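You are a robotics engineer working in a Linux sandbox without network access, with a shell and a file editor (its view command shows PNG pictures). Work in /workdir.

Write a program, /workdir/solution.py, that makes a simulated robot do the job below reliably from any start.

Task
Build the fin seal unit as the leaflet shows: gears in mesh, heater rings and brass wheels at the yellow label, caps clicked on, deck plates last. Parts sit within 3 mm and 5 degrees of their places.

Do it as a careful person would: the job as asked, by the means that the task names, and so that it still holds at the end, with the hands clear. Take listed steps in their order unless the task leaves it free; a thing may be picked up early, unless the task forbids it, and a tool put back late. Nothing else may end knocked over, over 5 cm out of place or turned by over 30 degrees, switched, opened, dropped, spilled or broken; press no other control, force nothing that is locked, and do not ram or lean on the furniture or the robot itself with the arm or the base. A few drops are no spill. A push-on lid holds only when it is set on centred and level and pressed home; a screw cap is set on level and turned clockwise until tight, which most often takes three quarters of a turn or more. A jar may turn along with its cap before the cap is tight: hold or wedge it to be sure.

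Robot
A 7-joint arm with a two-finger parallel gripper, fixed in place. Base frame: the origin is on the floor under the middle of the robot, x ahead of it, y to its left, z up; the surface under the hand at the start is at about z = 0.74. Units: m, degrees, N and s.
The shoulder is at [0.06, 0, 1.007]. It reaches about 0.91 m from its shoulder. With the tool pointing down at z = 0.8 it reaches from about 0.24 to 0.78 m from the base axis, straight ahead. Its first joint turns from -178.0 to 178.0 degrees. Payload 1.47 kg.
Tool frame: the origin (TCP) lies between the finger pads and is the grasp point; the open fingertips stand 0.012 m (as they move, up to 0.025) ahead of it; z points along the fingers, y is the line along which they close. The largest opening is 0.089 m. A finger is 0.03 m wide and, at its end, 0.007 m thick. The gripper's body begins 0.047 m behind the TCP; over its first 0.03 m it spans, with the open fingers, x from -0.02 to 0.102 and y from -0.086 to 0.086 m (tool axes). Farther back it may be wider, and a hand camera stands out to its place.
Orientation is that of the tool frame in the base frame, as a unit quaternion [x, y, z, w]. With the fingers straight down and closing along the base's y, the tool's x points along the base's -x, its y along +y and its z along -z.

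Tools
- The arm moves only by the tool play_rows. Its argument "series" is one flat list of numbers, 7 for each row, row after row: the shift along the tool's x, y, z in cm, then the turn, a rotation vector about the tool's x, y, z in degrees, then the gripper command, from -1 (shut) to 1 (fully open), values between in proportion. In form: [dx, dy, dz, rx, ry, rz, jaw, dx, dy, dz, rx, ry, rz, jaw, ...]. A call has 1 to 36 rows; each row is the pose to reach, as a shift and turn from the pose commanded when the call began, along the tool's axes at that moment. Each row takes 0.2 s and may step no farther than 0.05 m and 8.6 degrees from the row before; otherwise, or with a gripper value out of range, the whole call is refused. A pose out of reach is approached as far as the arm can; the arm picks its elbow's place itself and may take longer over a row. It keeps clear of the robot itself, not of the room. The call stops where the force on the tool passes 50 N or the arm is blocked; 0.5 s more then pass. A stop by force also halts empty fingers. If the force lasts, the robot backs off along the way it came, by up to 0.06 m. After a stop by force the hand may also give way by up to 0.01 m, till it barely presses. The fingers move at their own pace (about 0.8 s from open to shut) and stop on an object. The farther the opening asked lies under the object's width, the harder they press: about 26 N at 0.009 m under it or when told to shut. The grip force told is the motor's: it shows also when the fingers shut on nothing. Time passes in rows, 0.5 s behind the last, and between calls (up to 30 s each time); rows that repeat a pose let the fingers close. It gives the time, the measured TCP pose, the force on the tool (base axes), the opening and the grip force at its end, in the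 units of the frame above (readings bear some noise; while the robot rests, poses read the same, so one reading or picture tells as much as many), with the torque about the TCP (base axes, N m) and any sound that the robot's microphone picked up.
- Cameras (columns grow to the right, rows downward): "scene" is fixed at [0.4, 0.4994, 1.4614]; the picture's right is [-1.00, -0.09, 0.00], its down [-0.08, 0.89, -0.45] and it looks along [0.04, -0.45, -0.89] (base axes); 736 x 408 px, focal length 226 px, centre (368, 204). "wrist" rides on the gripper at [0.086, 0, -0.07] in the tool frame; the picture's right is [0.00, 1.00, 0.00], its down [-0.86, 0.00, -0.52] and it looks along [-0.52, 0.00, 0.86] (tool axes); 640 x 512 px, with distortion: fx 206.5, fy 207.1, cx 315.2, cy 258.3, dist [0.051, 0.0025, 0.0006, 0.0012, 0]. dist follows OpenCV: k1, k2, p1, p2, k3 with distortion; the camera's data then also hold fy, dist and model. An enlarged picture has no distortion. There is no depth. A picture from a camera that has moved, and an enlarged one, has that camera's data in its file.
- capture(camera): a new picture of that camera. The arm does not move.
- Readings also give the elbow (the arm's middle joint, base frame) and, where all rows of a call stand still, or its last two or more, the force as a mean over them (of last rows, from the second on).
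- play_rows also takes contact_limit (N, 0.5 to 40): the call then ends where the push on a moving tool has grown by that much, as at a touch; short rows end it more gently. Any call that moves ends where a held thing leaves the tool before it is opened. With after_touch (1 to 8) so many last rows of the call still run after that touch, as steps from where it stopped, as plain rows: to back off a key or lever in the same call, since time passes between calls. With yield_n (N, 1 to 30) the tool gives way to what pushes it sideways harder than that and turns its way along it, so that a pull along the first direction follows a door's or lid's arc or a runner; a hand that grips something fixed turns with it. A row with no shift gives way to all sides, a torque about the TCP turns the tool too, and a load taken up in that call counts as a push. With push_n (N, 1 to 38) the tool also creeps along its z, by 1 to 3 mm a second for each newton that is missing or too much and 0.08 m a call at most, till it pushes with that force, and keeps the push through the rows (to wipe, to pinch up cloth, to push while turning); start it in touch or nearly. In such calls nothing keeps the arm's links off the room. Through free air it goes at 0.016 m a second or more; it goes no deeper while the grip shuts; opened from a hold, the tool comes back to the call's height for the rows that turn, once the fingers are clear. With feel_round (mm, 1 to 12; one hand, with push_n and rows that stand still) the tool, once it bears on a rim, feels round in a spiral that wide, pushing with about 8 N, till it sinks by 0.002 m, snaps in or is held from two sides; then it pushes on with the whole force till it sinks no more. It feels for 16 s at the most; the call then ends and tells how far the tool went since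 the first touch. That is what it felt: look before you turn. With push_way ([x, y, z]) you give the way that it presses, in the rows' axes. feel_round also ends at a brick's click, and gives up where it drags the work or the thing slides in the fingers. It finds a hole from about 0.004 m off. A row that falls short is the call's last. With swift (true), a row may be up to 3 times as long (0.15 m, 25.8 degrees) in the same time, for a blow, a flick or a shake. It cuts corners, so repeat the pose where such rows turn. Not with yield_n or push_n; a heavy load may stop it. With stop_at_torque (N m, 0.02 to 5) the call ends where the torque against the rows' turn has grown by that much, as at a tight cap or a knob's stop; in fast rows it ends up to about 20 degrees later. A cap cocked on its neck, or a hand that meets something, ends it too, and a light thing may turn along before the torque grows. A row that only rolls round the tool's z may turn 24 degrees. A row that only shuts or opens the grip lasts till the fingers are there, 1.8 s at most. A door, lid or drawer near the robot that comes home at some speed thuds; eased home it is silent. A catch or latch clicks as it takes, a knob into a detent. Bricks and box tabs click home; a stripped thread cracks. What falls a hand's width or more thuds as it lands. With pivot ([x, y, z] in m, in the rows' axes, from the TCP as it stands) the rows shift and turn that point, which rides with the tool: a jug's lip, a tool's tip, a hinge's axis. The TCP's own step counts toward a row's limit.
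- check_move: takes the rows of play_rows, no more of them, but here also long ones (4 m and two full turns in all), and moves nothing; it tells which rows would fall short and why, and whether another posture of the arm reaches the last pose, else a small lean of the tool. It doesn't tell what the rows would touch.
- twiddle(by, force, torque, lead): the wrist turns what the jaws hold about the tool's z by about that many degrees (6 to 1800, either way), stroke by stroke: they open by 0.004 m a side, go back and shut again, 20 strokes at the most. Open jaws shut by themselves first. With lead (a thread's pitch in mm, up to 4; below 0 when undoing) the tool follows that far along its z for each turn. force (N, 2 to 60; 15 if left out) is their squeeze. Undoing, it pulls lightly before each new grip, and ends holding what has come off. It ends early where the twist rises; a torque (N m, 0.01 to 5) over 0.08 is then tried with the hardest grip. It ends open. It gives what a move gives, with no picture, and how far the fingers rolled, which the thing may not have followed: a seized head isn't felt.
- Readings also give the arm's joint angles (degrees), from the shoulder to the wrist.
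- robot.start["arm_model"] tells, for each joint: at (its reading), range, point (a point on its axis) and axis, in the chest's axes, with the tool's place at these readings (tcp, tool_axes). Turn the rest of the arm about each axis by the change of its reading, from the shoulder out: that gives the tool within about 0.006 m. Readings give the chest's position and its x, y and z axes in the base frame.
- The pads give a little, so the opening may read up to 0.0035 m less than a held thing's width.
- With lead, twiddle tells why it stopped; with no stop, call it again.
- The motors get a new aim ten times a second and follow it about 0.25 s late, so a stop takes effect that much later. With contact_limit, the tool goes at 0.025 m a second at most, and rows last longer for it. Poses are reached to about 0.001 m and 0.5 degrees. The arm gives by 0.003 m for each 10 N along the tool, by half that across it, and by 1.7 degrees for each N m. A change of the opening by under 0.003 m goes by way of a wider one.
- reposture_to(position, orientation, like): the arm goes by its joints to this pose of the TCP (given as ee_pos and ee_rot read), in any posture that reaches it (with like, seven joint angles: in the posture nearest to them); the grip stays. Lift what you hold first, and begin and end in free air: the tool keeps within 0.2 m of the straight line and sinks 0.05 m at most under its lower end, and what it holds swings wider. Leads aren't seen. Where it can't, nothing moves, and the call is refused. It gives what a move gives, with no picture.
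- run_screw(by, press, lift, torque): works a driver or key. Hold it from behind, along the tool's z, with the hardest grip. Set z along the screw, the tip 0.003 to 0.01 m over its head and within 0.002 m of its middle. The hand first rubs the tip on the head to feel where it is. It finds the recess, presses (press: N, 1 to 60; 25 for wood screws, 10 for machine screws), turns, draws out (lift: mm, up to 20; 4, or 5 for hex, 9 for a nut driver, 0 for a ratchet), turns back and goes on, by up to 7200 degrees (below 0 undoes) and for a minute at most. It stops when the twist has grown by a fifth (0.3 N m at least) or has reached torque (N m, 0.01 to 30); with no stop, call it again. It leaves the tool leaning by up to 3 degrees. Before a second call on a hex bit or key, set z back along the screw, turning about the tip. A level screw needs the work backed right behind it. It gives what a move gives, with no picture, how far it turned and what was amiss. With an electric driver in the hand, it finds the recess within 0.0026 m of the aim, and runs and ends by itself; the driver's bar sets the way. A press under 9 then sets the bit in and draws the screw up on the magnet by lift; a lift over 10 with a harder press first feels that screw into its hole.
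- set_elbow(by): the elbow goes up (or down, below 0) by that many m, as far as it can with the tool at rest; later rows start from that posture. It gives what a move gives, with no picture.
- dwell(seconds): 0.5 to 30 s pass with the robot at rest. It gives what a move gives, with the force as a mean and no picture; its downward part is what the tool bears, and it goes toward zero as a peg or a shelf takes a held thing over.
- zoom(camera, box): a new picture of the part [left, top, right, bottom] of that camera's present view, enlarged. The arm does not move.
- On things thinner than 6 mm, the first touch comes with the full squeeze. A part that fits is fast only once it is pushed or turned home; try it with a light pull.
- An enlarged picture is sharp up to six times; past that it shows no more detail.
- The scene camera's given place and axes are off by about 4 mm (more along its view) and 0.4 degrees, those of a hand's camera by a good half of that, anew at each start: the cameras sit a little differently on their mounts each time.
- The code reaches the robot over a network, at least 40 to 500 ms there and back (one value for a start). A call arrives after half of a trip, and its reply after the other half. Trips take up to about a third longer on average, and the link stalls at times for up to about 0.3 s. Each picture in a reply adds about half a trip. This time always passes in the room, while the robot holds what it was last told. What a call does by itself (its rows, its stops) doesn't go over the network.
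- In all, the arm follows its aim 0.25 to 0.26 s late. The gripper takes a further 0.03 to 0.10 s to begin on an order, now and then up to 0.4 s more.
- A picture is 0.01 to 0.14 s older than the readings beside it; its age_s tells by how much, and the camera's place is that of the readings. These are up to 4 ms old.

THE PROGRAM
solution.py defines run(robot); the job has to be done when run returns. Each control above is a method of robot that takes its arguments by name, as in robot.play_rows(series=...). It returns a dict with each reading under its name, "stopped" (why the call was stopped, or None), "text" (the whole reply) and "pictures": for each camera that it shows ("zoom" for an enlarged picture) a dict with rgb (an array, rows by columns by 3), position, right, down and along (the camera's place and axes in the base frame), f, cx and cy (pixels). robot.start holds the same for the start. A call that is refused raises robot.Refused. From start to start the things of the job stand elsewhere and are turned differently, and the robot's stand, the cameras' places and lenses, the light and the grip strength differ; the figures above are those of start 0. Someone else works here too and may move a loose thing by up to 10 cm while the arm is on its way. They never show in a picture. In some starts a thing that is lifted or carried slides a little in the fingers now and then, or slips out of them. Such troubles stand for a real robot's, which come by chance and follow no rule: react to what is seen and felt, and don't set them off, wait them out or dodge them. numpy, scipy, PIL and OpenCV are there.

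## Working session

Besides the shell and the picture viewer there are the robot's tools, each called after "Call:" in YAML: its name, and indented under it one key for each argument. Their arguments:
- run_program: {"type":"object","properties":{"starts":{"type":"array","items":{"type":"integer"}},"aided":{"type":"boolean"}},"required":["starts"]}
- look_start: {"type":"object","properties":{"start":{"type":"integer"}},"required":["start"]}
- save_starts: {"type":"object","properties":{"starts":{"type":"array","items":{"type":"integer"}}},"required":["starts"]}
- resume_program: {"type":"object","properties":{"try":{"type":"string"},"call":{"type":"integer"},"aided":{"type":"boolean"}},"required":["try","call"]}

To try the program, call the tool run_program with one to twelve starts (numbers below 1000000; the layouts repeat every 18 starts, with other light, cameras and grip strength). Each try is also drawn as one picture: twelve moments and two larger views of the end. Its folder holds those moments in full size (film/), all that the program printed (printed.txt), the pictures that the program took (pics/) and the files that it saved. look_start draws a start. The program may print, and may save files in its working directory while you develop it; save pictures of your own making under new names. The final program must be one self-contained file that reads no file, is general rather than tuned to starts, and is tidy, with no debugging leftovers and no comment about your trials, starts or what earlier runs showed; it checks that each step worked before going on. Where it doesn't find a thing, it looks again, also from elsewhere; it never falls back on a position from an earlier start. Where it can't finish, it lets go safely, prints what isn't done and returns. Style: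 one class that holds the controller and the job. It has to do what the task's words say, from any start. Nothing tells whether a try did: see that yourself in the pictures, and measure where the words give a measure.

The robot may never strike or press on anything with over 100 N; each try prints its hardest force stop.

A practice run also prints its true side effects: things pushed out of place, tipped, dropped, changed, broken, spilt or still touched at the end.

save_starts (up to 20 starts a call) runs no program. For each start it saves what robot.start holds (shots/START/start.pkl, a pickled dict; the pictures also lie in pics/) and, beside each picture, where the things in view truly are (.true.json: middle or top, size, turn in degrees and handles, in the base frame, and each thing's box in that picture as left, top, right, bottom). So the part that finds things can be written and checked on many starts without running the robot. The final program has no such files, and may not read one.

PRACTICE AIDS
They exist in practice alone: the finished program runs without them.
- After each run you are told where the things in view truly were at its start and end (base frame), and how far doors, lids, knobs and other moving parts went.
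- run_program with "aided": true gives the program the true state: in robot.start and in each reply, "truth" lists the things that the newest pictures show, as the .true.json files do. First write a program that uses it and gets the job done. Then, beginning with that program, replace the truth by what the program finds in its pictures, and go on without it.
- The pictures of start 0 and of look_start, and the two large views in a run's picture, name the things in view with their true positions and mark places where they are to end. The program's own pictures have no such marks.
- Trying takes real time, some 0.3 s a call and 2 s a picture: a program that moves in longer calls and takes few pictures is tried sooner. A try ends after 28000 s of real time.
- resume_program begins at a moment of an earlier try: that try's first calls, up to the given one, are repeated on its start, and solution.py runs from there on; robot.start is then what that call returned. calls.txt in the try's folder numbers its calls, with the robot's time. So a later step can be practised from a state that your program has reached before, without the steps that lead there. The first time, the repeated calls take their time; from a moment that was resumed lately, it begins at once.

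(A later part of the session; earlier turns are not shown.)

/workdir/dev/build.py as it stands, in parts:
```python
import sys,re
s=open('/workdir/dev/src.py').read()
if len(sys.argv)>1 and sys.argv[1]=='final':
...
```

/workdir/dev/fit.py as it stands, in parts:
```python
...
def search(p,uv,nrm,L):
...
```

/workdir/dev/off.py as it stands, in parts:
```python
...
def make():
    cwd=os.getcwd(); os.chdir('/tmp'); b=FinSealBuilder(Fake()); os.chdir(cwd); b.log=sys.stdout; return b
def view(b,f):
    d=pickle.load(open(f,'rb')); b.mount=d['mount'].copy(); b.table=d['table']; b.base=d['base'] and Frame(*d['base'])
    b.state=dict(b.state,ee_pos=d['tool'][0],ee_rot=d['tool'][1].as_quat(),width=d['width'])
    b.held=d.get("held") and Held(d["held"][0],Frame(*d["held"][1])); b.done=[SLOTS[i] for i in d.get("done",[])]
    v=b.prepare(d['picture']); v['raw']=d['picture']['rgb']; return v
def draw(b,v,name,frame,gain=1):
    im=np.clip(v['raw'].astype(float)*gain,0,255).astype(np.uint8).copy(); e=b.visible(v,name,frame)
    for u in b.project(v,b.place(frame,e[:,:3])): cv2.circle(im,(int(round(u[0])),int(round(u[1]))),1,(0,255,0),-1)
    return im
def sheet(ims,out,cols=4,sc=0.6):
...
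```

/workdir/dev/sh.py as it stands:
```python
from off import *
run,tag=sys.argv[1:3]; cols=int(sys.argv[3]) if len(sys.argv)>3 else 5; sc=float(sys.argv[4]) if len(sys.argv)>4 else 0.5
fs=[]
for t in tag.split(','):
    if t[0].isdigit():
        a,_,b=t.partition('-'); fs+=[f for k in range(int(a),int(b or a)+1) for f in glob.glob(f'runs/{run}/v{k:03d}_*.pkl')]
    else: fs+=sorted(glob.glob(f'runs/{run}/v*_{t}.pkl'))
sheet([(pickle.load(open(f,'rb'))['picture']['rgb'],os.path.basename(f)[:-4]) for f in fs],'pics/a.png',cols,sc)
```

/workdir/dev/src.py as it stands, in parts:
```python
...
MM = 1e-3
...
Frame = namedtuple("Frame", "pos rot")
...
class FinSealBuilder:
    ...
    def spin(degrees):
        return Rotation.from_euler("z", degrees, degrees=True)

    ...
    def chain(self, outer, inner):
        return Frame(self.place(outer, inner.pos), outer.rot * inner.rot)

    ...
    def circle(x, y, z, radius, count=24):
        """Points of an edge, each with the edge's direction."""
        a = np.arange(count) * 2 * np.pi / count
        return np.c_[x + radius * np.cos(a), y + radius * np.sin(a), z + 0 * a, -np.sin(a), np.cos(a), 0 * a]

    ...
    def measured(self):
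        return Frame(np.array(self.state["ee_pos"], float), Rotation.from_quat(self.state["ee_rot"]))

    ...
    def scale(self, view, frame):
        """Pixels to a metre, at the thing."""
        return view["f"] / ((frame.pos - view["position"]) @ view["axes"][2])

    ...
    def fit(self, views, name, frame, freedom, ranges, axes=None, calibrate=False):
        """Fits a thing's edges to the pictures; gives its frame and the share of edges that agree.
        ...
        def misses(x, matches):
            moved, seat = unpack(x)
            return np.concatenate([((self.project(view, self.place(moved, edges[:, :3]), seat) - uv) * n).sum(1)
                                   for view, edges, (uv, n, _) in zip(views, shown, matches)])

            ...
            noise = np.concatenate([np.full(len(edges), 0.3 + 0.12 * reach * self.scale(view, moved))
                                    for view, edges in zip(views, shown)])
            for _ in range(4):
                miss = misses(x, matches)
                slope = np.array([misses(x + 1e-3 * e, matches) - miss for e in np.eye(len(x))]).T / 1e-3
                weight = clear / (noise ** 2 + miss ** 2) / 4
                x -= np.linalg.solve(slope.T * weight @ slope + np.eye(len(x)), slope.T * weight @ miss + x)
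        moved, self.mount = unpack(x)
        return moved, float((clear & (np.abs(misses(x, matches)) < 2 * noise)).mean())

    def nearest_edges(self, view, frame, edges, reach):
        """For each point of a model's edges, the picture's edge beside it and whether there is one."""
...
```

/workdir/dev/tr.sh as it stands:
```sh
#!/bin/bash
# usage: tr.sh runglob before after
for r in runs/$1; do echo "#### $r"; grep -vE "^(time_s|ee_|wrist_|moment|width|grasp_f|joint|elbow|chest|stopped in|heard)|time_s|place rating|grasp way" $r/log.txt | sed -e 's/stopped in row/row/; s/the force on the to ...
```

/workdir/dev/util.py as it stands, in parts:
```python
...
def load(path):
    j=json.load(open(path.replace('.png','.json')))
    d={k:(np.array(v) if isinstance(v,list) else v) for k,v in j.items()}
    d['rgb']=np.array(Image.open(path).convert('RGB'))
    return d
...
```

```bash
cd /workdir; dev/tr.sh '012_start38' 34 4 150; cat runs/012_start42/log.txt | cut -c1-200; dev/tr.sh '012_start47' 3 2
```

```text
#### runs/012_start38
[561s p87]    stopped: row 1: touch heard None F [-0.3, 0.3, -2.8] [ 690.7 -170.1  814.9] [-36.4, 49.8, 31.9, 76.0, -27.5, 61.6, 8.0]
[561s p87]   down [-0.43 -0.17 -0.24] [-0.3, 0.3, -2.8] [0.0, 0.03, 0.01]
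[565s p88] == Slot(name='green wheel', xy=(-0.045, -0.025), z=0.05, turn=0)
[570s p89] sight [('brass', 0.56, 581, -314), ('brass', 0.57, 582, -314), ('brass', 0.56, 583, -314), ('brass', 0.57, 581, -313), ('brass', 0.58, 582,
[576s p90] measured green wheel 0.391 [ 581.62 -313.83  739.11] 0.0 moved [-0.42 -0.71  0.  ]
[586s p90] gripped 0.049 27.6 [0.3, 0.6, 2.7] [0.01, 0.0, 0.0] [ 0.67 -0.31  0.92]
[592s p92] base 0.567 [ 0.3  -0.07  0.  ] 0.037
[595s p93] hold 0.273 [-0.4   0.06 -0.02] [0. 0. 0.] w 0.049
[595s p93] hold 0.492 [ 0.87 -0.12 -1.64] [-0.   -2.03  0.  ] w 0.049
[601s p93] over [ 0.39 -0.09  0.02] [-28.1, 34.4, 26.6, 94.8, -20.4, 54.7, 65.7]
[604s p93]    stopped: row 1: touch heard None F [-1.1, -0.3, 0.6] [654.8 -72.2 816.3] [-27.3, 36.7, 25.4, 95.3, -21.4, 51.9, 66.3]
[604s p93]   down [ 0.99 -0.76 -1.97] [-1.1, -0.3, 0.6] [0.0, 0.02, -0.01]
[610s p93]    stopped: row 1: touch heard None F [-0.6, 0.1, 1.4] [654.6 -72.2 816.3] [-27.2, 36.4, 25.1, 95.6, -21.1, 51.5, 66.3]
[610s p93]   down [ 0.89 -0.59 -1.97] [-0.6, 0.1, 1.4] [0.02, 0.05, 0.01]
[616s p93]    stopped: row 1: touch heard None F [-0.8, 0.2, 0.7] [654.6 -72.2 816.3] [-27.1, 36.4, 24.9, 95.7, -20.8, 51.3, 66.1]
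[616s p93]   down [ 0.89 -0.59 -1.97] [-0.8, 0.2, 0.7] [-0.04, 0.03, -0.01]
[619s p94] hold 0.603 [ 1.11  0.48 -0.  ] [-0. -0.  0.] w 0.049
[619s p94] hold 0.526 [0.5  0.5  0.43] [ 0.   -0.62 -0.  ] w 0.049
[625s p94] over [-0.09  0.04 -0.26] [-27.1, 33.9, 25.3, 95.4, -19.2, 53.8, 65.4]
[628s p94]    stopped: row 1: touch heard None F [4.1, 0.3, -0.3] [654.2 -72.5 816.1] [-26.5, 36.0, 24.1, 96.0, -20.1, 50.9, 65.9]
[628s p94]   down [ 2.05 -0.09 -1.78] [4.1, 0.3, -0.3] [-0.01, -0.01, 0.02]
[634s p94]    stopped: row 1: touch heard None F [1.2, -0.2, 0.8] [654.1 -72.4 816.1] [-26.1, 35.7, 23.7, 96.6, -20.2, 50.2, 65.9]
[634s p94]   down [ 1.92 -0.06 -1.78] [1.2, -0.2, 0.8] [-0.03, 0.01, 0.0]
[640s p94]   down [ 1.92 -0.06 -1.78] [2.0, -1.3, 5.7] [0.02, 0.02, -0.02]
[642s p94]    stopped: row 1: touch heard None F [4.7, -2.0, -1.4] [654.1 -72.4 816.1] [-25.9, 35.9, 23.4, 96.0, -19.7, 50.9, 65.5]
[642s p95] hold 0.529 [-0.24  0.22 -0.04] [ 0.  0. -0.] w 0.049
[642s p95] hold 0.506 [-1.97  0.26  1.15] [ 0.   -2.13 -0.  ] w 0.049
[649s p95] over [0.36 1.   0.69] [-26.0, 33.7, 23.9, 95.1, -18.3, 53.9, 64.6]
[650s p95]    stopped: row 1: touch heard None F [-0.3, 0.5, 1.0] [654.1 -70.4 838. ] [-25.8, 34.0, 23.7, 95.1, -18.3, 53.6, 64.6]
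[650s p95]   down [  0.73  -1.07 -23.77] [-0.3, 0.5, 1.0] [0.02, 0.02, 0.0]
[658s p95]    stopped: row 1: touch heard None F [0.4, -2.2, 1.6] [654.2 -72.4 816.1] [-25.1, 35.6, 22.3, 96.3, -18.7, 50.3, 64.8]
[658s p95]   down [ 1.73 -0.14 -1.82] [0.4, -2.2, 1.6] [-0.02, 0.02, 0.0]
[664s p95]    stopped: row 1: touch heard None F [1.5, -3.1, 1.2] [654.2 -72.3 816.1] [-24.6, 35.4, 21.9, 96.6, -18.9, 50.0, 65.1]
[664s p95]   down [ 1.64 -0.19 -1.82] [1.5, -3.1, 1.2] [-0.05, 0.03, 0.02]
[664s p95] TROUBLE the green wheel does not go home
[675s p95]    stopped: row 5: touch heard None F [-0.5, 0.0, 0.3] [532.   71.4 766. ] [-18.7, 23.1, 27.1, 127.6, -22.5, 32.2, 70.0]
[675s p95] put down [534.43  69.16 740.89] [-18.7, 23.1, 27.1, 127.6, -22.5, 32.2, 70.0]
[680s p96] sight [('green', 0.94, 533, 71)]
[687s p97] measured green wheel 0.308 [532.65  70.52 739.11] 0.0 moved [-0.42 -0.55  0.  ]
[5s p0]    posture None [-57.3, 20.0, -0.6, 72.5, 0.0, 87.6, -89.9]
[8s p1]    posture None [-78.7, 20.0, -1.3, 72.5, 0.3, 87.6, -90.2]
[10s p2]    posture None [-100.6, 19.9, -1.7, 72.7, 0.8, 87.6, -90.4]
[12s p3]    posture None [-121.5, 19.9, -3.1, 72.7, 1.2, 87.6, -90.8]
[15s p4]    posture None [-134.8, 20.1, -14.7, 73.0, 5.0, 87.6, -93.1]
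[27s p5]    posture None [-137.7, 28.4, -13.0, 60.7, 6.2, 91.5, 86.8]
[30s p6]    posture None [-152.9, 29.4, -24.1, 60.8, 11.7, 92.1, 83.8]
[41s p7]    posture None [-150.2, -3.7, -17.1, 102.3, -0.9, 81.4, -89.3]
#### runs/012_start47
[69s p14] measured steel gear 0.82 [382.25  99.67 739.31] 7.096 moved [ 0.92 -1.05  0.  ]
[74s p14] gripped 0.022 21.6 [-0.7, 0.0, 0.8] [-0.05, -0.04, -0.01] [ 0.35  0.37 -1.47]
[76s p15]    stopped: row 5: the held thing left the tool heard None F [-0.9, -0.7, 0.2] [381.8 100.1 881.8] [-6.0, -20.7, 23.6, 151.2, 10.4, 48.0, 82.2]
[76s p15] TROUBLE the steel gear slipped out of the fingers
[84s p16] sight [('steel', 1.0, 558, 75), ('steel', 1.0, 558, 76), ('steel', 1.0, 559, 76), ('steel', 1.0, 559, 77), ('steel', 0.98, 382, 98), ('steel', 0.99, 558, 182), 
[91s p17] sight [('steel', 0.96, 559, 76), ('steel', 1.0, 380, 99), ('steel', 0.99, 381, 99), ('steel', 1.0, 557, 183), ('steel', 0.85, 336, 218), ('space', 1.0, 423, 241
--
[150s p29] == Slot(name='steel gear', xy=(-0.045, -0.025), z=0.017, turn=0)
[154s p30] sight [('steel', 0.66, 337, 216), ('space', 0.98, 424, 237)]
[159s p31] measured steel gear 0.112 [334.6  221.31 739.31] -0.319 moved [-2.55  4.94  0.  ]
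[159s p31] TROUBLE the steel gear is not where it was seen
[163s p32] sight [('steel', 0.95, 390, 164), ('heate', 0.41, 422, 238), ('heate', 0.44, 424, 238), ('heate', 0.4, 422, 239), ('heate', 0.41, 424, 239), ('space', 1.0, 424
[170s p33] sight [('steel', 1.0, 389, 166), ('steel', 1.0, 390, 166), ('heate', 0.4, 422, 239), ('space', 1.0, 422, 239), ('cap', 0.99, 538, 244)]
--
[264s p52] sight [('heate', 1.0, 418, -526), ('space', 0.66, 416, -534)]
[267s p53] measured heater ring 0.487 [ 420.2  -522.49  739.31] 0.0 moved [2.61 3.63 0.  ]
[277s p53] gripped 0.0 18.0 [0.3, 0.0, 0.1] [0.02, -0.01, -0.02] [-153.74  -24.24   -1.27]
[277s p53] TROUBLE the heater ring is not between the fingers
[284s p54] sight [('brass', 0.47, 372, -345)]
[292s p55] sight [('brass', 1.0, 374, -347)]
[296s p56] sight []
[296s p56] TROUBLE the heater ring is not where it was seen
[303s p57] sight [('brass', 1.0, 466, -374), ('brass', 0.79, 375, -344), ('brass', 0.55, 459, -293), ('brass', 0.55, 461, -293), ('brass', 0.54, 458, -291), ('brass', 0.5
[311s p58] sight [('heate', 0.68, 549, -473), ('brass', 0.94, 466, -376), ('brass', 0.87, 375, -346), ('brass', 0.56, 460, -292), ('brass', 0.56, 461, -292), ('brass', 0.
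[314s p59] sight [('heate', 0.99, 420, -525), ('brass', 0.5, 420, -527), ('brass', 0.49, 419, -525), ('brass', 0.46, 420, -525), ('brass', 0.49, 422, -525), ('brass', 0.4
[316s p60] measured heater ring 0.747 [ 420.77 -524.24  739.31] 0.0 moved [0.5 0.9 0. ]
[326s p60] gripped 0.0 14.4 [0.4, 0.5, -0.1] [0.04, -0.01, 0.01] [ 87.26 -32.2   -0.21]
[326s p60] TROUBLE the heater ring is not between the fingers
[337s p61] sight [('brass', 0.96, 464, -375), ('brass', 1.0, 374, -345)]
[345s p62] sight [('brass', 1.0, 465, -375), ('brass', 1.0, 375, -345)]
[348s p63] sight []
[348s p63] TROUBLE the heater ring is not where it was seen
```

```bash
cd /workdir; grep -n "" runs/012_start47/log.txt | sed -n '/p51\] ==/,/TROUBLE/p' | cut -c1-330; awk '$2>258 && $2<285' runs/012_start47/calls.txt; grep -E "over" runs/012_start47/log.txt | tail -2; python3 dev/sh.py 012_start42 1-8 4 0.55
```

```text
111:[260s p51] == Slot(name='heater ring', xy=(0.045, -0.025), z=0.036, turn=0)
112:[260s p51] grasp way [90.  0.] rating 7.599 r 0.638
113:[264s p52] sight [('heate', 1.0, 418, -526), ('space', 0.66, 416, -534)]
114:[264s p52] grasp way [90.  0.] rating 7.645 r 0.636
115:[267s p53] measured heater ring 0.487 [ 420.2  -522.49  739.31] 0.0 moved [2.61 3.63 0.  ]
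116:[277s p53] gripped 0.0 18.0 [0.3, 0.0, 0.1] [0.02, -0.01, -0.02] [-153.74  -24.24   -1.27]
117:[277s p53] TROUBLE the heater ring is not between the fingers
163 259.0 s play_rows
164 260.4 s play_rows
165 260.4 s zoom
166 263.9 s play_rows
167 264.0 s zoom
168 266.0 s play_rows
169 267.3 s play_rows
170 267.3 s zoom
171 268.3 s play_rows
172 269.1 s play_rows
173 269.8 s play_rows
174 270.6 s play_rows
175 275.6 s play_rows
176 276.8 s play_rows
177 277.8 s play_rows
178 279.5 s play_rows
179 281.5 s play_rows
180 283.9 s play_rows
181 283.9 s zoom
[224s p44] over [-0.4   0.19  0.01] [-153.3, -38.0, 138.1, 93.7, 28.9, 59.8, -118.1]
[256s p50] over [-0.44  0.11  0.03] [-155.8, -43.1, 136.1, 93.6, 33.8, 57.7, -127.5]
```

View /workdir/pics/a.png

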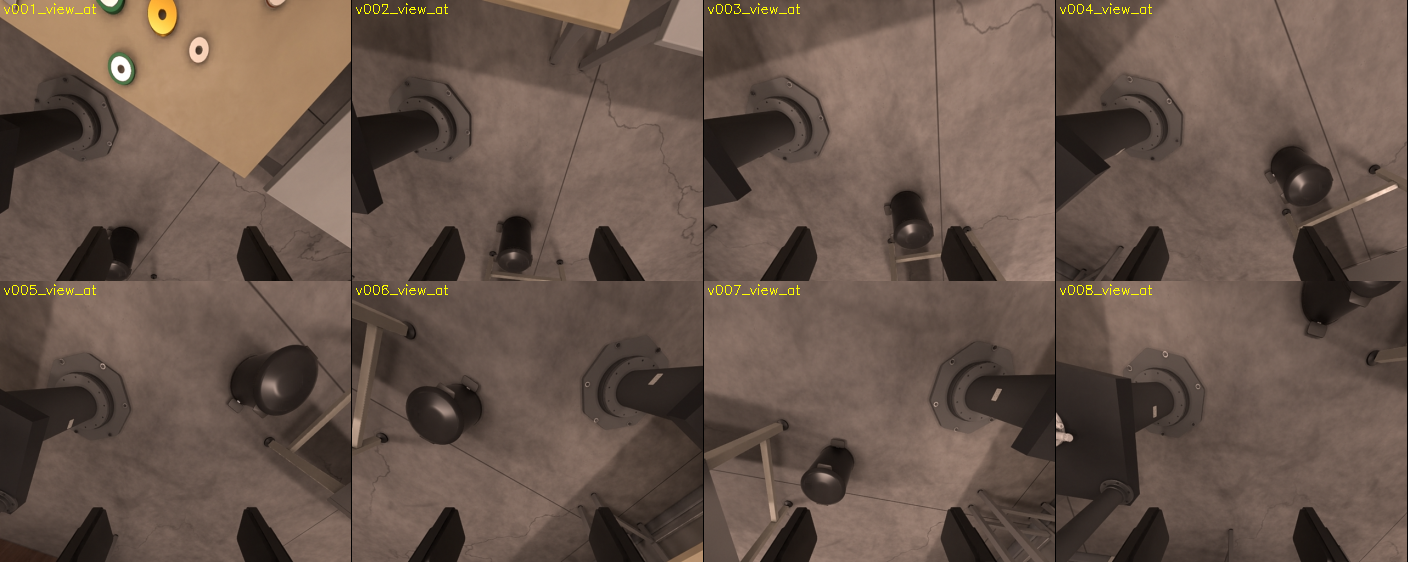

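```bash
cd /workdir; for r in runs/01[12]_*; do echo -n "$r J3: "; grep -E "\] over" $r/log.txt | sed 's/.*\] \[//' | awk -F, '{printf "%d ", $3}'; echo; done; grep -E "posture|over|held thing|grasp way" runs/012_start47/log.txt | sed 's/stopped.*heard//' | cut -c1-150 | sed -n '6,40p'; ls shots | tr '\n' ' '; ls runs/012_start42/pics | head -5
```

```text
runs/011_start40 J3: 2 2 20 20 22 27 5 14 12 4 -1 4 0 25 17 6 
runs/011_start45 J3: -4 -2 -4 18 46 61 57 52 46 57 55 54 27 9 3 28 23 15 44 
runs/012_start36 J3: 23 25 18 55 55 28 26 58 45 47 47 27 19 24 22 21 20 16 28 25 
runs/012_start38 J3: -1 -1 2 1 29 41 39 39 21 12 33 26 25 23 14 27 -10 -12 15 10 -3 21 
runs/012_start39 J3: 4 1 1 -2 28 31 9 1 32 24 36 7 4 6 4 35 36 46 41 
runs/012_start41 J3: 3 4 3 3 17 53 52 47 18 6 10 7 10 6 -20 57 53 132 100 99 
runs/012_start42 J3: 
runs/012_start43 J3: 11 10 36 36 45 48 55 42 45 48 55 31 42 59 63 36 12 13 12 
runs/012_start47 J3: 12 13 109 138 136 
runs/012_start48 J3: -11 -12 -7 23 -1 3 1 -9 -10 -18 -22 -19 -29 -24 -29 -25 -29 -7 -5 
[17s p5]    posture None [-44.6, 19.8, -1.2, 72.8, 0.4, 87.3, -90.2]
[20s p6]    posture None [-70.0, 19.9, 3.3, 72.7, -1.0, 87.5, -89.4]
[60s p12] grasp way [-90.   0.] rating 7.494 r 0.338
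[65s p13] grasp way [-90.   0.] rating 7.65 r 0.337
[76s p15]     None F [-0.9, -0.7, 0.2] [381.8 100.1 881.8] [-6.0, -20.7, 23.6, 151.2, 10.4, 48.0, 82.2]
stopped in row 5: the held thing left the tool; the commanded pose is now the measured one
[91s p17] grasp way [-90.   0.] rating 7.642 r 0.53
[95s p18] grasp way [-90.   0.] rating 7.65 r 0.53
[113s p22] over [-0.11 -0.15  0.2 ] [-27.2, 24.1, 12.6, 105.8, -6.8, 50.6, 96.5]
[118s p23] grasp way [90.  0.] rating 7.104 r 0.335
[126s p24] grasp way [90.  0.] rating 7.65 r 0.335
[145s p28] over [ 1.18 -0.59  0.39] [-25.8, 33.1, 13.4, 91.8, -8.6, 55.8, -85.0]
[150s p29] grasp way [90.  0.] rating 7.65 r 0.352
[154s p30] grasp way [90.  0.] rating 7.65 r 0.352
[170s p33] grasp way [-90.   0.] rating 7.642 r 0.368
[174s p34] grasp way [-90.   0.] rating 7.65 r 0.369
[193s p38] over [-0.54  0.27 -1.08] [-129.3, -46.9, 109.2, 105.9, 49.5, 65.1, 59.1]
[199s p39] grasp way [90.  0.] rating 7.108 r 0.503
[206s p40] grasp way [90.  0.] rating 7.65 r 0.503
[224s p44] over [-0.4   0.19  0.01] [-153.3, -38.0, 138.1, 93.7, 28.9, 59.8, -118.1]
[234s p45] grasp way [90.  0.] rating 7.619 r 0.668
[236s p46] grasp way [90.  0.] rating 7.65 r 0.664
[256s p50] over [-0.44  0.11  0.03] [-155.8, -43.1, 136.1, 93.6, 33.8, 57.7, -127.5]
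[260s p51] grasp way [90.  0.] rating 7.599 r 0.638
[264s p52] grasp way [90.  0.] rating 7.645 r 0.636
[292s p55] grasp way [-90.   0.] rating 7.622 r 0.682
[311s p58] grasp way [-90.   0.] rating 7.65 r 0.635
[314s p59] grasp way [-90.   0.] rating 7.647 r 0.637
[345s p62] grasp way [-80.   0.] rating 7.531 r 0.637
0 1 10 11 12 13 14 15 16 17 2 3 4 5 6 7 8 9 000_scene.json
000_scene.png
000_wrist.json
000_wrist.png
003_zoom.json
```

Call:
save_starts:
  starts: [36,37,38,39,40,41,42,43,44,45,46,47,48,49,50,51,52,53]

```text
shots/36: start.pkl, pics/000_scene.true.json, pics/000_wrist.true.json
shots/37: start.pkl, pics/000_scene.true.json, pics/000_wrist.true.json
shots/38: start.pkl, pics/000_scene.true.json, pics/000_wrist.true.json
shots/39: start.pkl, pics/000_scene.true.json, pics/000_wrist.true.json
shots/40: start.pkl, pics/000_scene.true.json, pics/000_wrist.true.json
shots/41: start.pkl, pics/000_scene.true.json, pics/000_wrist.true.json
shots/42: start.pkl, pics/000_scene.true.json, pics/000_wrist.true.json
shots/43: start.pkl, pics/000_scene.true.json, pics/000_wrist.true.json
shots/44: start.pkl, pics/000_scene.true.json, pics/000_wrist.true.json
shots/45: start.pkl, pics/000_scene.true.json, pics/000_wrist.true.json
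shots/46: start.pkl, pics/000_scene.true.json, pics/000_wrist.true.json
shots/47: start.pkl, pics/000_scene.true.json, pics/000_wrist.true.json
shots/48: start.pkl, pics/000_scene.true.json, pics/000_wrist.true.json
shots/49: start.pkl, pics/000_scene.true.json, pics/000_wrist.true.json
shots/50: start.pkl, pics/000_scene.true.json, pics/000_wrist.true.json
shots/51: start.pkl, pics/000_scene.true.json, pics/000_wrist.true.json
shots/52: start.pkl, pics/000_scene.true.json, pics/000_wrist.true.json
shots/53: start.pkl, pics/000_scene.true.json, pics/000_wrist.true.json
```

```bash
cd /workdir; cat > dev/e7.py <<'EOF'
from off import *
ims=[]
for k in list(range(36,54))+list(range(18)):
    st=pickle.load(open(f'shots/{k}/start.pkl','rb')); p=st['pictures']['wrist']; rgb=np.asarray(p['rgb']).astype(float)
    pos=np.array(st['ee_pos']); g=np.array([[x,y,0] for x in np.linspace(-.08,.08,17) for y in np.linspace(-.08,.08,17)])+[pos[0],pos[1],0.74]
    A=np.array([p['right'],p['down'],p['along']]); q=(g-p['position'])@A.T; uv=p['f']*q[:,:2]/q[:,2:]+[p['cx'],p['cy']]
    c=cv2.blur(rgb,(3,3))[uv[:,1].astype(int),uv[:,0].astype(int)]; l=np.log(c+8); hue=np.c_[l[:,0]-l[:,1],l[:,1]-l[:,2]]
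    n=(np.abs(hue[:,None]-hue).max(2)<0.03).sum(1); t=hue[n.argmax()]
    print(k,pos.round(2),t.round(2),round(n.max()/len(n),2),int(np.median(c[:,1])),end=' | ' if k%2==0 else '\n')
    im=rgb.astype(np.uint8).copy()
    for u in uv[[0,16,-1,-17]]: cv2.circle(im,(int(u[0]),int(u[1])),5,(0,255,0),-1)
    ims.append((im,k))
sheet(ims[:18],'pics/a.png',6,0.4)
EOF
python3 dev/e7.py
```

```text
36 [ 0.41 -0.21  1.08] [0.08 0.17] 0.88 152 | 37 [ 0.41 -0.21  1.04] [0.14 0.25] 0.72 118
38 [0.37 0.12 1.1 ] [0.05 0.15] 0.51 79 | 39 [0.39 0.01 1.11] [-0.    0.01] 0.84 85
40 [ 0.29 -0.28  1.1 ] [0.01 0.01] 0.73 97 | 41 [ 0.39 -0.03  1.05] [-0.01  0.02] 0.99 94
42 [ 0.27 -0.33  1.07] [0.17 0.11] 1.0 75 | 43 [0.15 0.44 1.06] [0.09 0.18] 0.85 123
44 [0.49 0.04 1.03] [0.11 0.18] 0.45 128 | 45 [0.42 0.33 1.02] [0.07 0.07] 0.49 88
46 [ 0.44 -0.3   1.05] [0.1  0.18] 0.82 123 | 47 [ 0.43 -0.16  1.06] [0.13 0.19] 0.39 186
48 [0.39 0.03 1.1 ] [0.1  0.14] 0.54 123 | 49 [0.4  0.06 1.06] [0.07 0.15] 0.58 68
50 [0.39 0.05 1.1 ] [0.07 0.17] 0.79 120 | 51 [0.44 0.14 1.01] [0.13 0.21] 0.75 94
52 [ 0.35 -0.4   1.05] [0.13 0.24] 0.6 119 | 53 [0.39 0.06 1.11] [0.14 0.18] 0.65 114
0 [ 0.43 -0.27  1.01] [0.08 0.14] 0.95 136 | 1 [ 0.42 -0.19  1.11] [0.12 0.19] 0.62 149
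2 [0.47 0.15 1.01] [0.08 0.14] 0.89 127 | 3 [0.23 0.48 1.08] [0.08 0.19] 0.86 123
4 [ 0.47 -0.2   1.01] [0.11 0.13] 0.5 113 | 5 [0.42 0.15 1.05] [0.05 0.14] 0.56 138
6 [ 0.46 -0.18  1.01] [0.14 0.23] 0.68 177 | 7 [0.42 0.2  1.02] [0.12 0.19] 0.69 162
8 [0.4  0.25 1.05] [0.08 0.16] 0.68 155 | 9 [0.46 0.02 1.  ] [-0.01 -0.02] 0.46 115
10 [ 0.44 -0.15  1.04] [0.08 0.18] 0.69 137 | 11 [0.46 0.01 1.  ] [0.1  0.17] 0.6 126
12 [ 0.44 -0.15  1.02] [0.01 0.11] 0.49 155 | 13 [0.42 0.33 1.05] [0.03 0.03] 0.49 67
14 [ 0.44 -0.29  1.06] [0.11 0.2 ] 0.68 150 | 15 [0.47 0.03 1.01] [0.14 0.25] 0.56 136
16 [ 0.45 -0.29  1.04] [0.1  0.19] 0.71 129 | 17 [ 0.38 -0.35  1.03] [0.08 0.18] 0.71 125
```

View /workdir/pics/a.png

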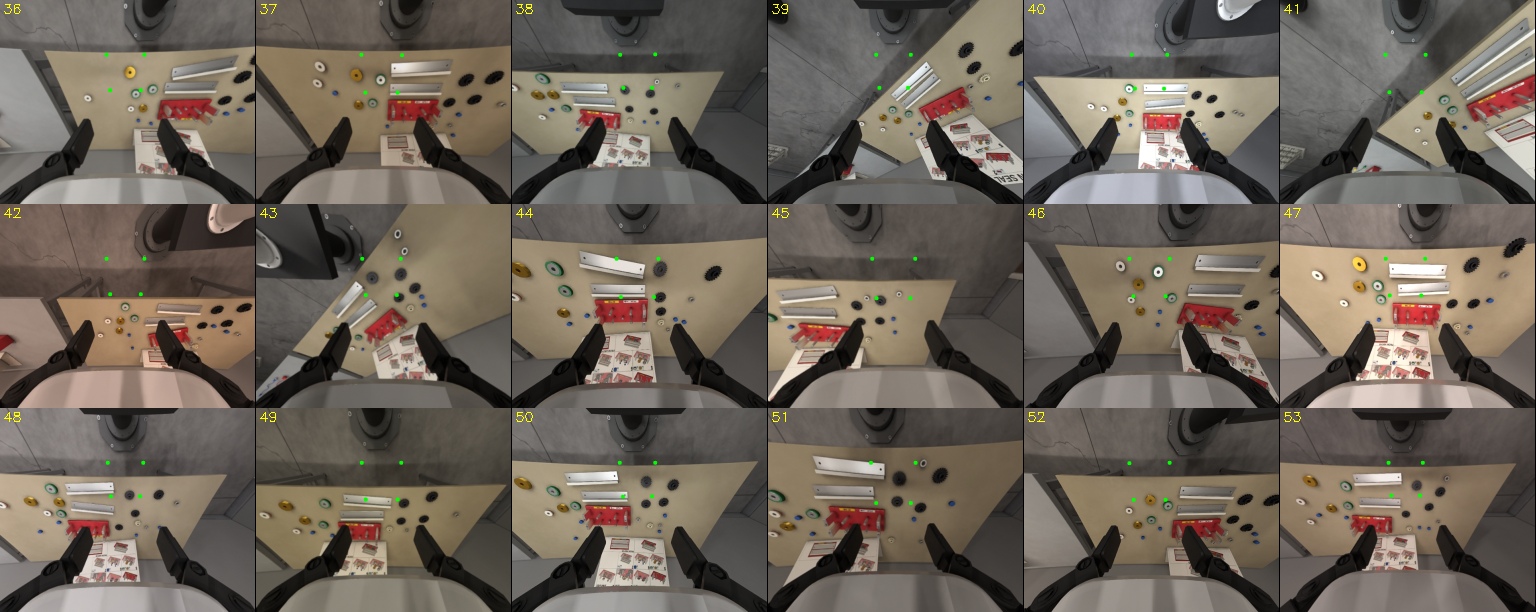

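```bash
cd /workdir; cat > dev/e7.py <<'EOF'
from off import *
R=[]
for k in list(range(36,54))+list(range(18)):
    st=pickle.load(open(f'shots/{k}/start.pkl','rb')); p=st['pictures']['wrist']; rgb=cv2.blur(np.asarray(p['rgb']).astype(float),(3,3))
    l=np.log(rgb+8); H=np.dstack([l[...,0]-l[...,1],l[...,1]-l[...,2]])
    body=np.median(H[470:505,200:440].reshape(-1,2),0)
    T=json.load(open(f'shots/{k}/pics/000_wrist.true.json')); T=T if isinstance(T,list) else T['things']
    pts=[]
    for o in T:
        c=o.get('centre') or o.get('middle')
        if 'wheel' in o['name'] or 'gear' in o['name']: pts+=[[c[0]+.04*np.cos(a),c[1]+.04*np.sin(a),.74] for a in np.arange(0,6.2,.3)]
    g=np.array(pts); A=np.array([p['right'],p['down'],p['along']]); q=(g-p['position'])@A.T; uv=p['f']*q[:,:2]/q[:,2:]+[p['cx'],p['cy']]; uv=uv[((uv>0)&(uv<[639,430])).all(1)]
    hue=H[uv[:,1].astype(int),uv[:,0].astype(int)]; n=(np.abs(hue[:,None]-hue).max(2)<0.03).sum(1); t=np.median(hue[np.abs(hue-hue[n.argmax()]).max(1)<.03],0)
    R.append([k,*body,*t,*(t-body),np.median(rgb[470:505,200:440,1])])
R=np.array(R); np.set_printoptions(suppress=True,precision=2); print(R[np.argsort(R[:,1])][[0,1,2,-3,-2,-1]]); print(R[np.argsort(R[:,2])][[0,1,2,-3,-2,-1]]); print(R.min(0),R.max(0),R.mean(0),R.std(0))
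EOF
python3 dev/e7.py
```

```text
[[ 12.    -0.03  -0.02   0.02   0.13   0.06   0.15 193.89]
 [ 40.    -0.02  -0.05   0.05   0.14   0.06   0.19 183.89]
 [ 41.    -0.01   0.02   0.05   0.16   0.06   0.15 120.89]
 [  7.     0.08   0.06   0.13   0.2    0.05   0.14  98.56]
 [ 47.     0.08   0.04   0.13   0.21   0.05   0.16 196.11]
 [ 42.     0.15   0.08   0.23   0.27   0.08   0.19 162.44]]
[[ 40.    -0.02  -0.05   0.05   0.14   0.06   0.19 183.89]
 [ 12.    -0.03  -0.02   0.02   0.13   0.06   0.15 193.89]
 [  9.    -0.01  -0.02   0.05   0.13   0.06   0.16 122.11]
 [ 15.     0.07   0.08   0.13   0.24   0.06   0.16 167.  ]
 [ 42.     0.15   0.08   0.23   0.27   0.08   0.19 162.44]
 [ 49.     0.04   0.1    0.11   0.28   0.07   0.18 131.89]]
[ 0.   -0.03 -0.05  0.02  0.13  0.04  0.13 94.89] [ 53.     0.15   0.1    0.23   0.28   0.08   0.19 196.11] [ 26.5    0.03   0.03   0.1    0.19   0.06   0.16 141.25] [18.73  0.04  0.03  0.04  0.04  0.01  0.01 28.94]
```

```bash
cd /workdir; cat > dev/e8.py <<'EOF'
from off import *
import re
b=make(); ims=[]
# usage: e8.py name run:pic ...   (overlay of the logged measurement)
name=sys.argv[1]
for a in sys.argv[2:]:
    run,k=a.split(':'); f=glob.glob(f'runs/{run}/v{int(k):03d}_*.pkl')[0]; v=view(b,f)
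    if b.held: fr=b.chain(b.measured(),b.held.frame)
    else:
        l=[l for l in open(f'runs/{run}/log.txt') if f'p{k}] measured' in l][0]; x=np.array(re.search(r'\[([-\d. ]+)\] ([-\d.]+) moved',l).group(1).split(),float)/1000; fr=Frame(x,b.spin(float(re.search(r'\] ([-\d.]+) moved',l).group(1))))
    ims.append((draw(b,v,name,fr,1.3),a))
sheet(ims,'pics/a.png',3,0.8)
EOF
grep -h "measured green" runs/01[12]_*/log.txt | awk '{printf "%s ",$6}'; echo; for n in steel idler heater spacer brass cap deck; do echo -n "$n: "; grep -h "measured $n" runs/01[12]_*/log.txt | sed 's/.*measured [a-z ]*//' | awk '{print $1}' | sort -n | head -12 | tr '\n' ' '; echo; done; python3 dev/e8.py "green wheel" 012_start38:90 012_start38:93 012_start38:97 012_start43:86 012_start43:91 012_start38:94
```

```text
0.789 0.741 0.524 0.546 0.6 0.584 0.391 0.308 0.467 0.741 0.793 0.511 0.449 0.427 0.378 0.353 0.795 0.751 
steel: 0.0 0.057 0.112 0.725 0.731 0.741 0.757 0.761 0.77 0.783 0.785 0.79 
idler: 0.0 0.541 0.57 0.58 0.62 0.628 0.674 0.677 0.678 0.714 0.723 0.77 
heater: 0.468 0.487 0.505 0.541 0.569 0.578 0.606 0.618 0.642 0.651 0.664 0.67 
spacer: 0.469 0.474 0.713 0.723 0.777 0.789 0.798 0.809 0.84 0.851 0.851 0.862 
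brass: 0.629 0.637 0.661 0.669 0.718 0.78 0.805 0.823 0.847 0.855 0.895 0.903 
cap: 0.156 0.156 0.178 0.178 0.178 0.222 0.244 0.244 0.356 0.4 0.422 0.467 
deck: 0.821 0.849 0.852 0.86 0.863 0.864 0.869 0.87 0.875 0.877 0.878 0.878 
```

View /workdir/pics/a.png

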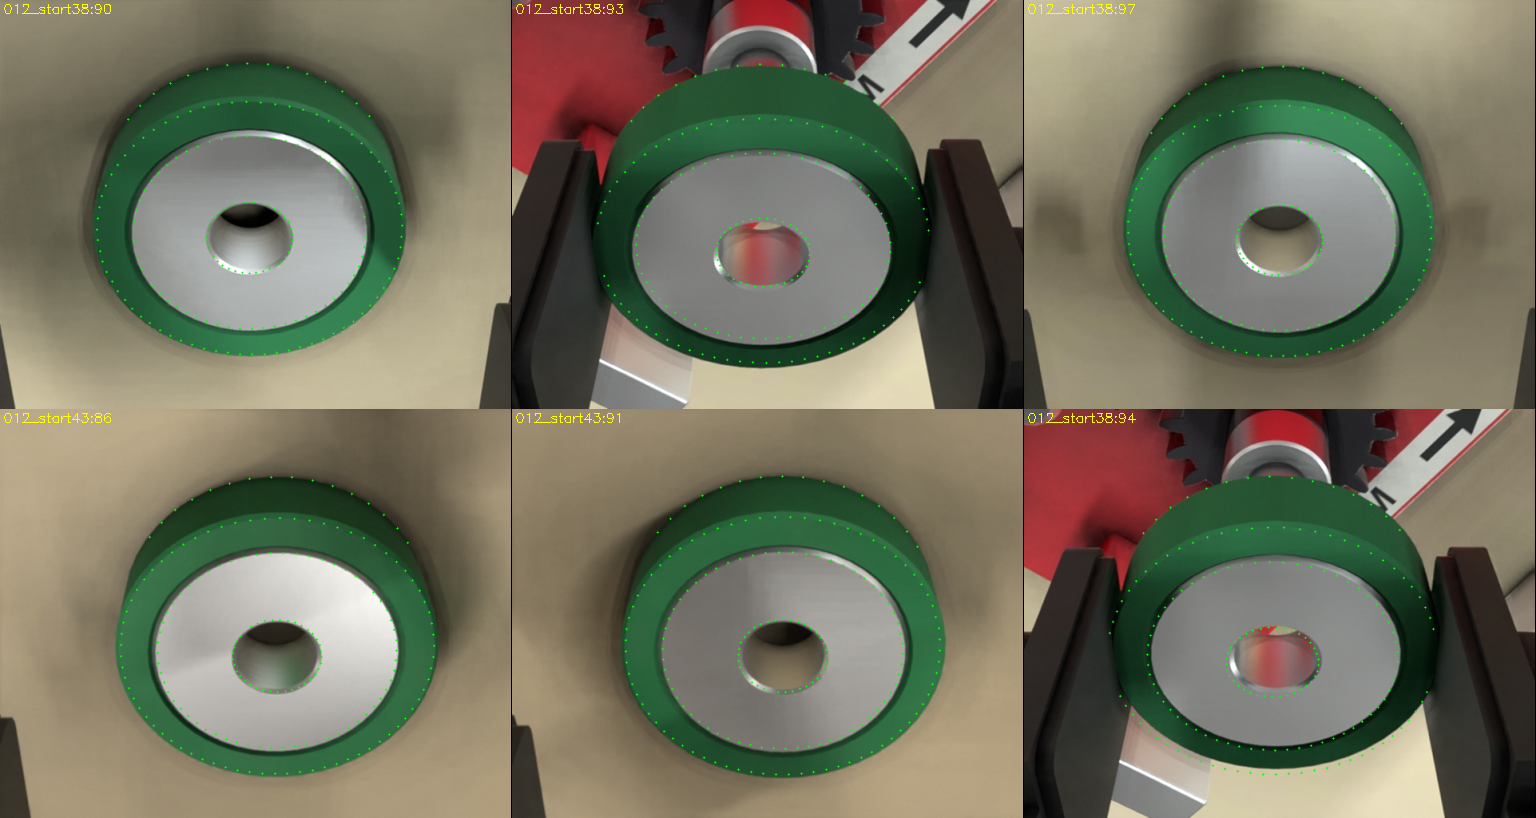

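```bash
cd /workdir; python3 - <<'EOF'
s=open('dev/src.py').read()
def rep(a,b,cnt=1):
    global s
    assert s.count(a)==1,(a,s.count(a))
    s=s.replace(a,b)
rep('''        return moved, float((clear & (np.abs(misses(x, matches)) < 2 * noise)).mean())''',
'''        matches = [self.nearest_edges(view, moved, edges, max(0.7 * MM, ranges[-1]))
                   for view, edges in zip(views, shown)]
        agree = np.abs(misses(x, matches)) < np.maximum(2 * noise, 0.6 * MM * self.scale(views[0], moved))
        return moved, float((agree & np.concatenate([match[2] for match in matches])).mean())''')
open('dev/src.py','w').write(s)
EOF
cat > dev/e9.py <<'EOF'
from off import *
import re,collections
b=make(); R=collections.defaultdict(list)
for run in sorted(glob.glob('runs/'+sys.argv[1])):
    for l in open(run+'/log.txt'):
        m=re.search(r'p(\d+)\] measured ([a-z ]+) ([\d.]+) \[([-\d. ]+)\] ([-\d.]+) moved',l)
        if not m or m.group(2) in('deck plate',): continue
        v=view(b,glob.glob(f'{run}/v{int(m.group(1)):03d}_*.pkl')[0]); name=m.group(2)
        fr=Frame(np.array(m.group(4).split(),float)/1000,b.spin(float(m.group(5))))
        f,sh=b.fit([v],name,fr,(2*MM,2*MM,0,0,0,3.),(MM,.7*MM,.5*MM)); R[name].append((round(sh,2),float(m.group(3)),run[-2:]+':'+m.group(1)))
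for n in R: print(n,sorted(R[n])[:12])
EOF
python3 dev/e9.py '01[12]_*'
```

```text
steel gear [(0.0, 0.0, '41:20'), (0.06, 0.057, '40:26'), (0.16, 0.112, '47:31'), (0.92, 0.741, '43:19'), (0.92, 0.757, '41:14'), (0.92, 0.783, '48:41'), (0.93, 0.812, '41:24'), (0.93, 0.823, '40:20'), (0.93, 0.823, '41:30'), (0.93, 0.846, '47:19'), (0.94, 0.725, '43:31'), (0.94, 0.761, '36:14')]
idler [(0.0, 0.0, '48:47'), (0.86, 0.677, '40:49'), (0.88, 0.541, '43:44'), (0.88, 0.714, '48:51'), (0.89, 0.62, '38:38'), (0.9, 0.57, '41:49'), (0.9, 0.723, '41:52'), (0.91, 0.58, '45:48'), (0.93, 0.628, '36:43'), (0.93, 0.674, '39:38'), (0.94, 0.77, '47:47'), (0.95, 0.678, '45:45')]
heater ring [(0.84, 0.487, '47:53'), (0.88, 0.569, '48:66'), (0.9, 0.578, '48:57'), (0.94, 0.468, '36:56'), (0.94, 0.67, '43:56'), (0.95, 0.664, '41:58'), (0.95, 0.705, '41:64'), (0.96, 0.618, '40:58'), (0.96, 0.758, '40:64'), (0.97, 0.651, '40:67'), (0.98, 0.505, '43:50'), (0.98, 0.768, '40:55')]
spacer [(0.78, 0.474, '38:72'), (0.84, 0.469, '36:68'), (0.9, 0.713, '41:73'), (0.93, 0.798, '40:79'), (0.94, 0.84, '43:68'), (0.95, 0.723, '45:75'), (0.95, 0.777, '40:73'), (0.95, 0.789, '36:62'), (0.95, 0.851, '36:71'), (0.95, 0.883, '38:59'), (0.96, 0.863, '43:62'), (0.97, 0.809, '45:69')]
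brass wheel [(0.9, 0.78, '41:97'), (0.94, 0.661, '48:90'), (0.94, 0.895, '39:88'), (0.95, 0.855, '36:83'), (0.96, 0.847, '41:103'), (0.97, 0.629, '43:74'), (0.97, 0.823, '38:84'), (0.97, 0.943, '48:84'), (0.97, 0.96, '40:88'), (0.98, 0.669, '45:87'), (0.98, 0.805, '38:78'), (0.98, 0.944, '40:94')]
green wheel [(0.9, 0.308, '38:97'), (0.91, 0.353, '43:97'), (0.91, 0.467, '38:103'), (0.92, 0.391, '38:90'), (0.92, 0.741, '39:99'), (0.93, 0.378, '43:91'), (0.93, 0.741, '40:106'), (0.94, 0.449, '41:115'), (0.94, 0.584, '36:95'), (0.94, 0.751, '48:102'), (0.94, 0.793, '39:105'), (0.94, 0.795, '48:96')]
cap [(0.29, 0.156, '40:187'), (0.29, 0.222, '40:229'), (0.33, 0.178, '40:132'), (0.38, 0.178, '40:149'), (0.42, 0.178, '40:208'), (0.47, 0.156, '40:250'), (0.49, 0.244, '40:145'), (0.53, 0.244, '40:168'), (0.79, 0.5, '40:118'), (0.82, 0.356, '41:130'), (0.84, 0.467, '40:127'), (0.84, 0.489, '39:132')]
```

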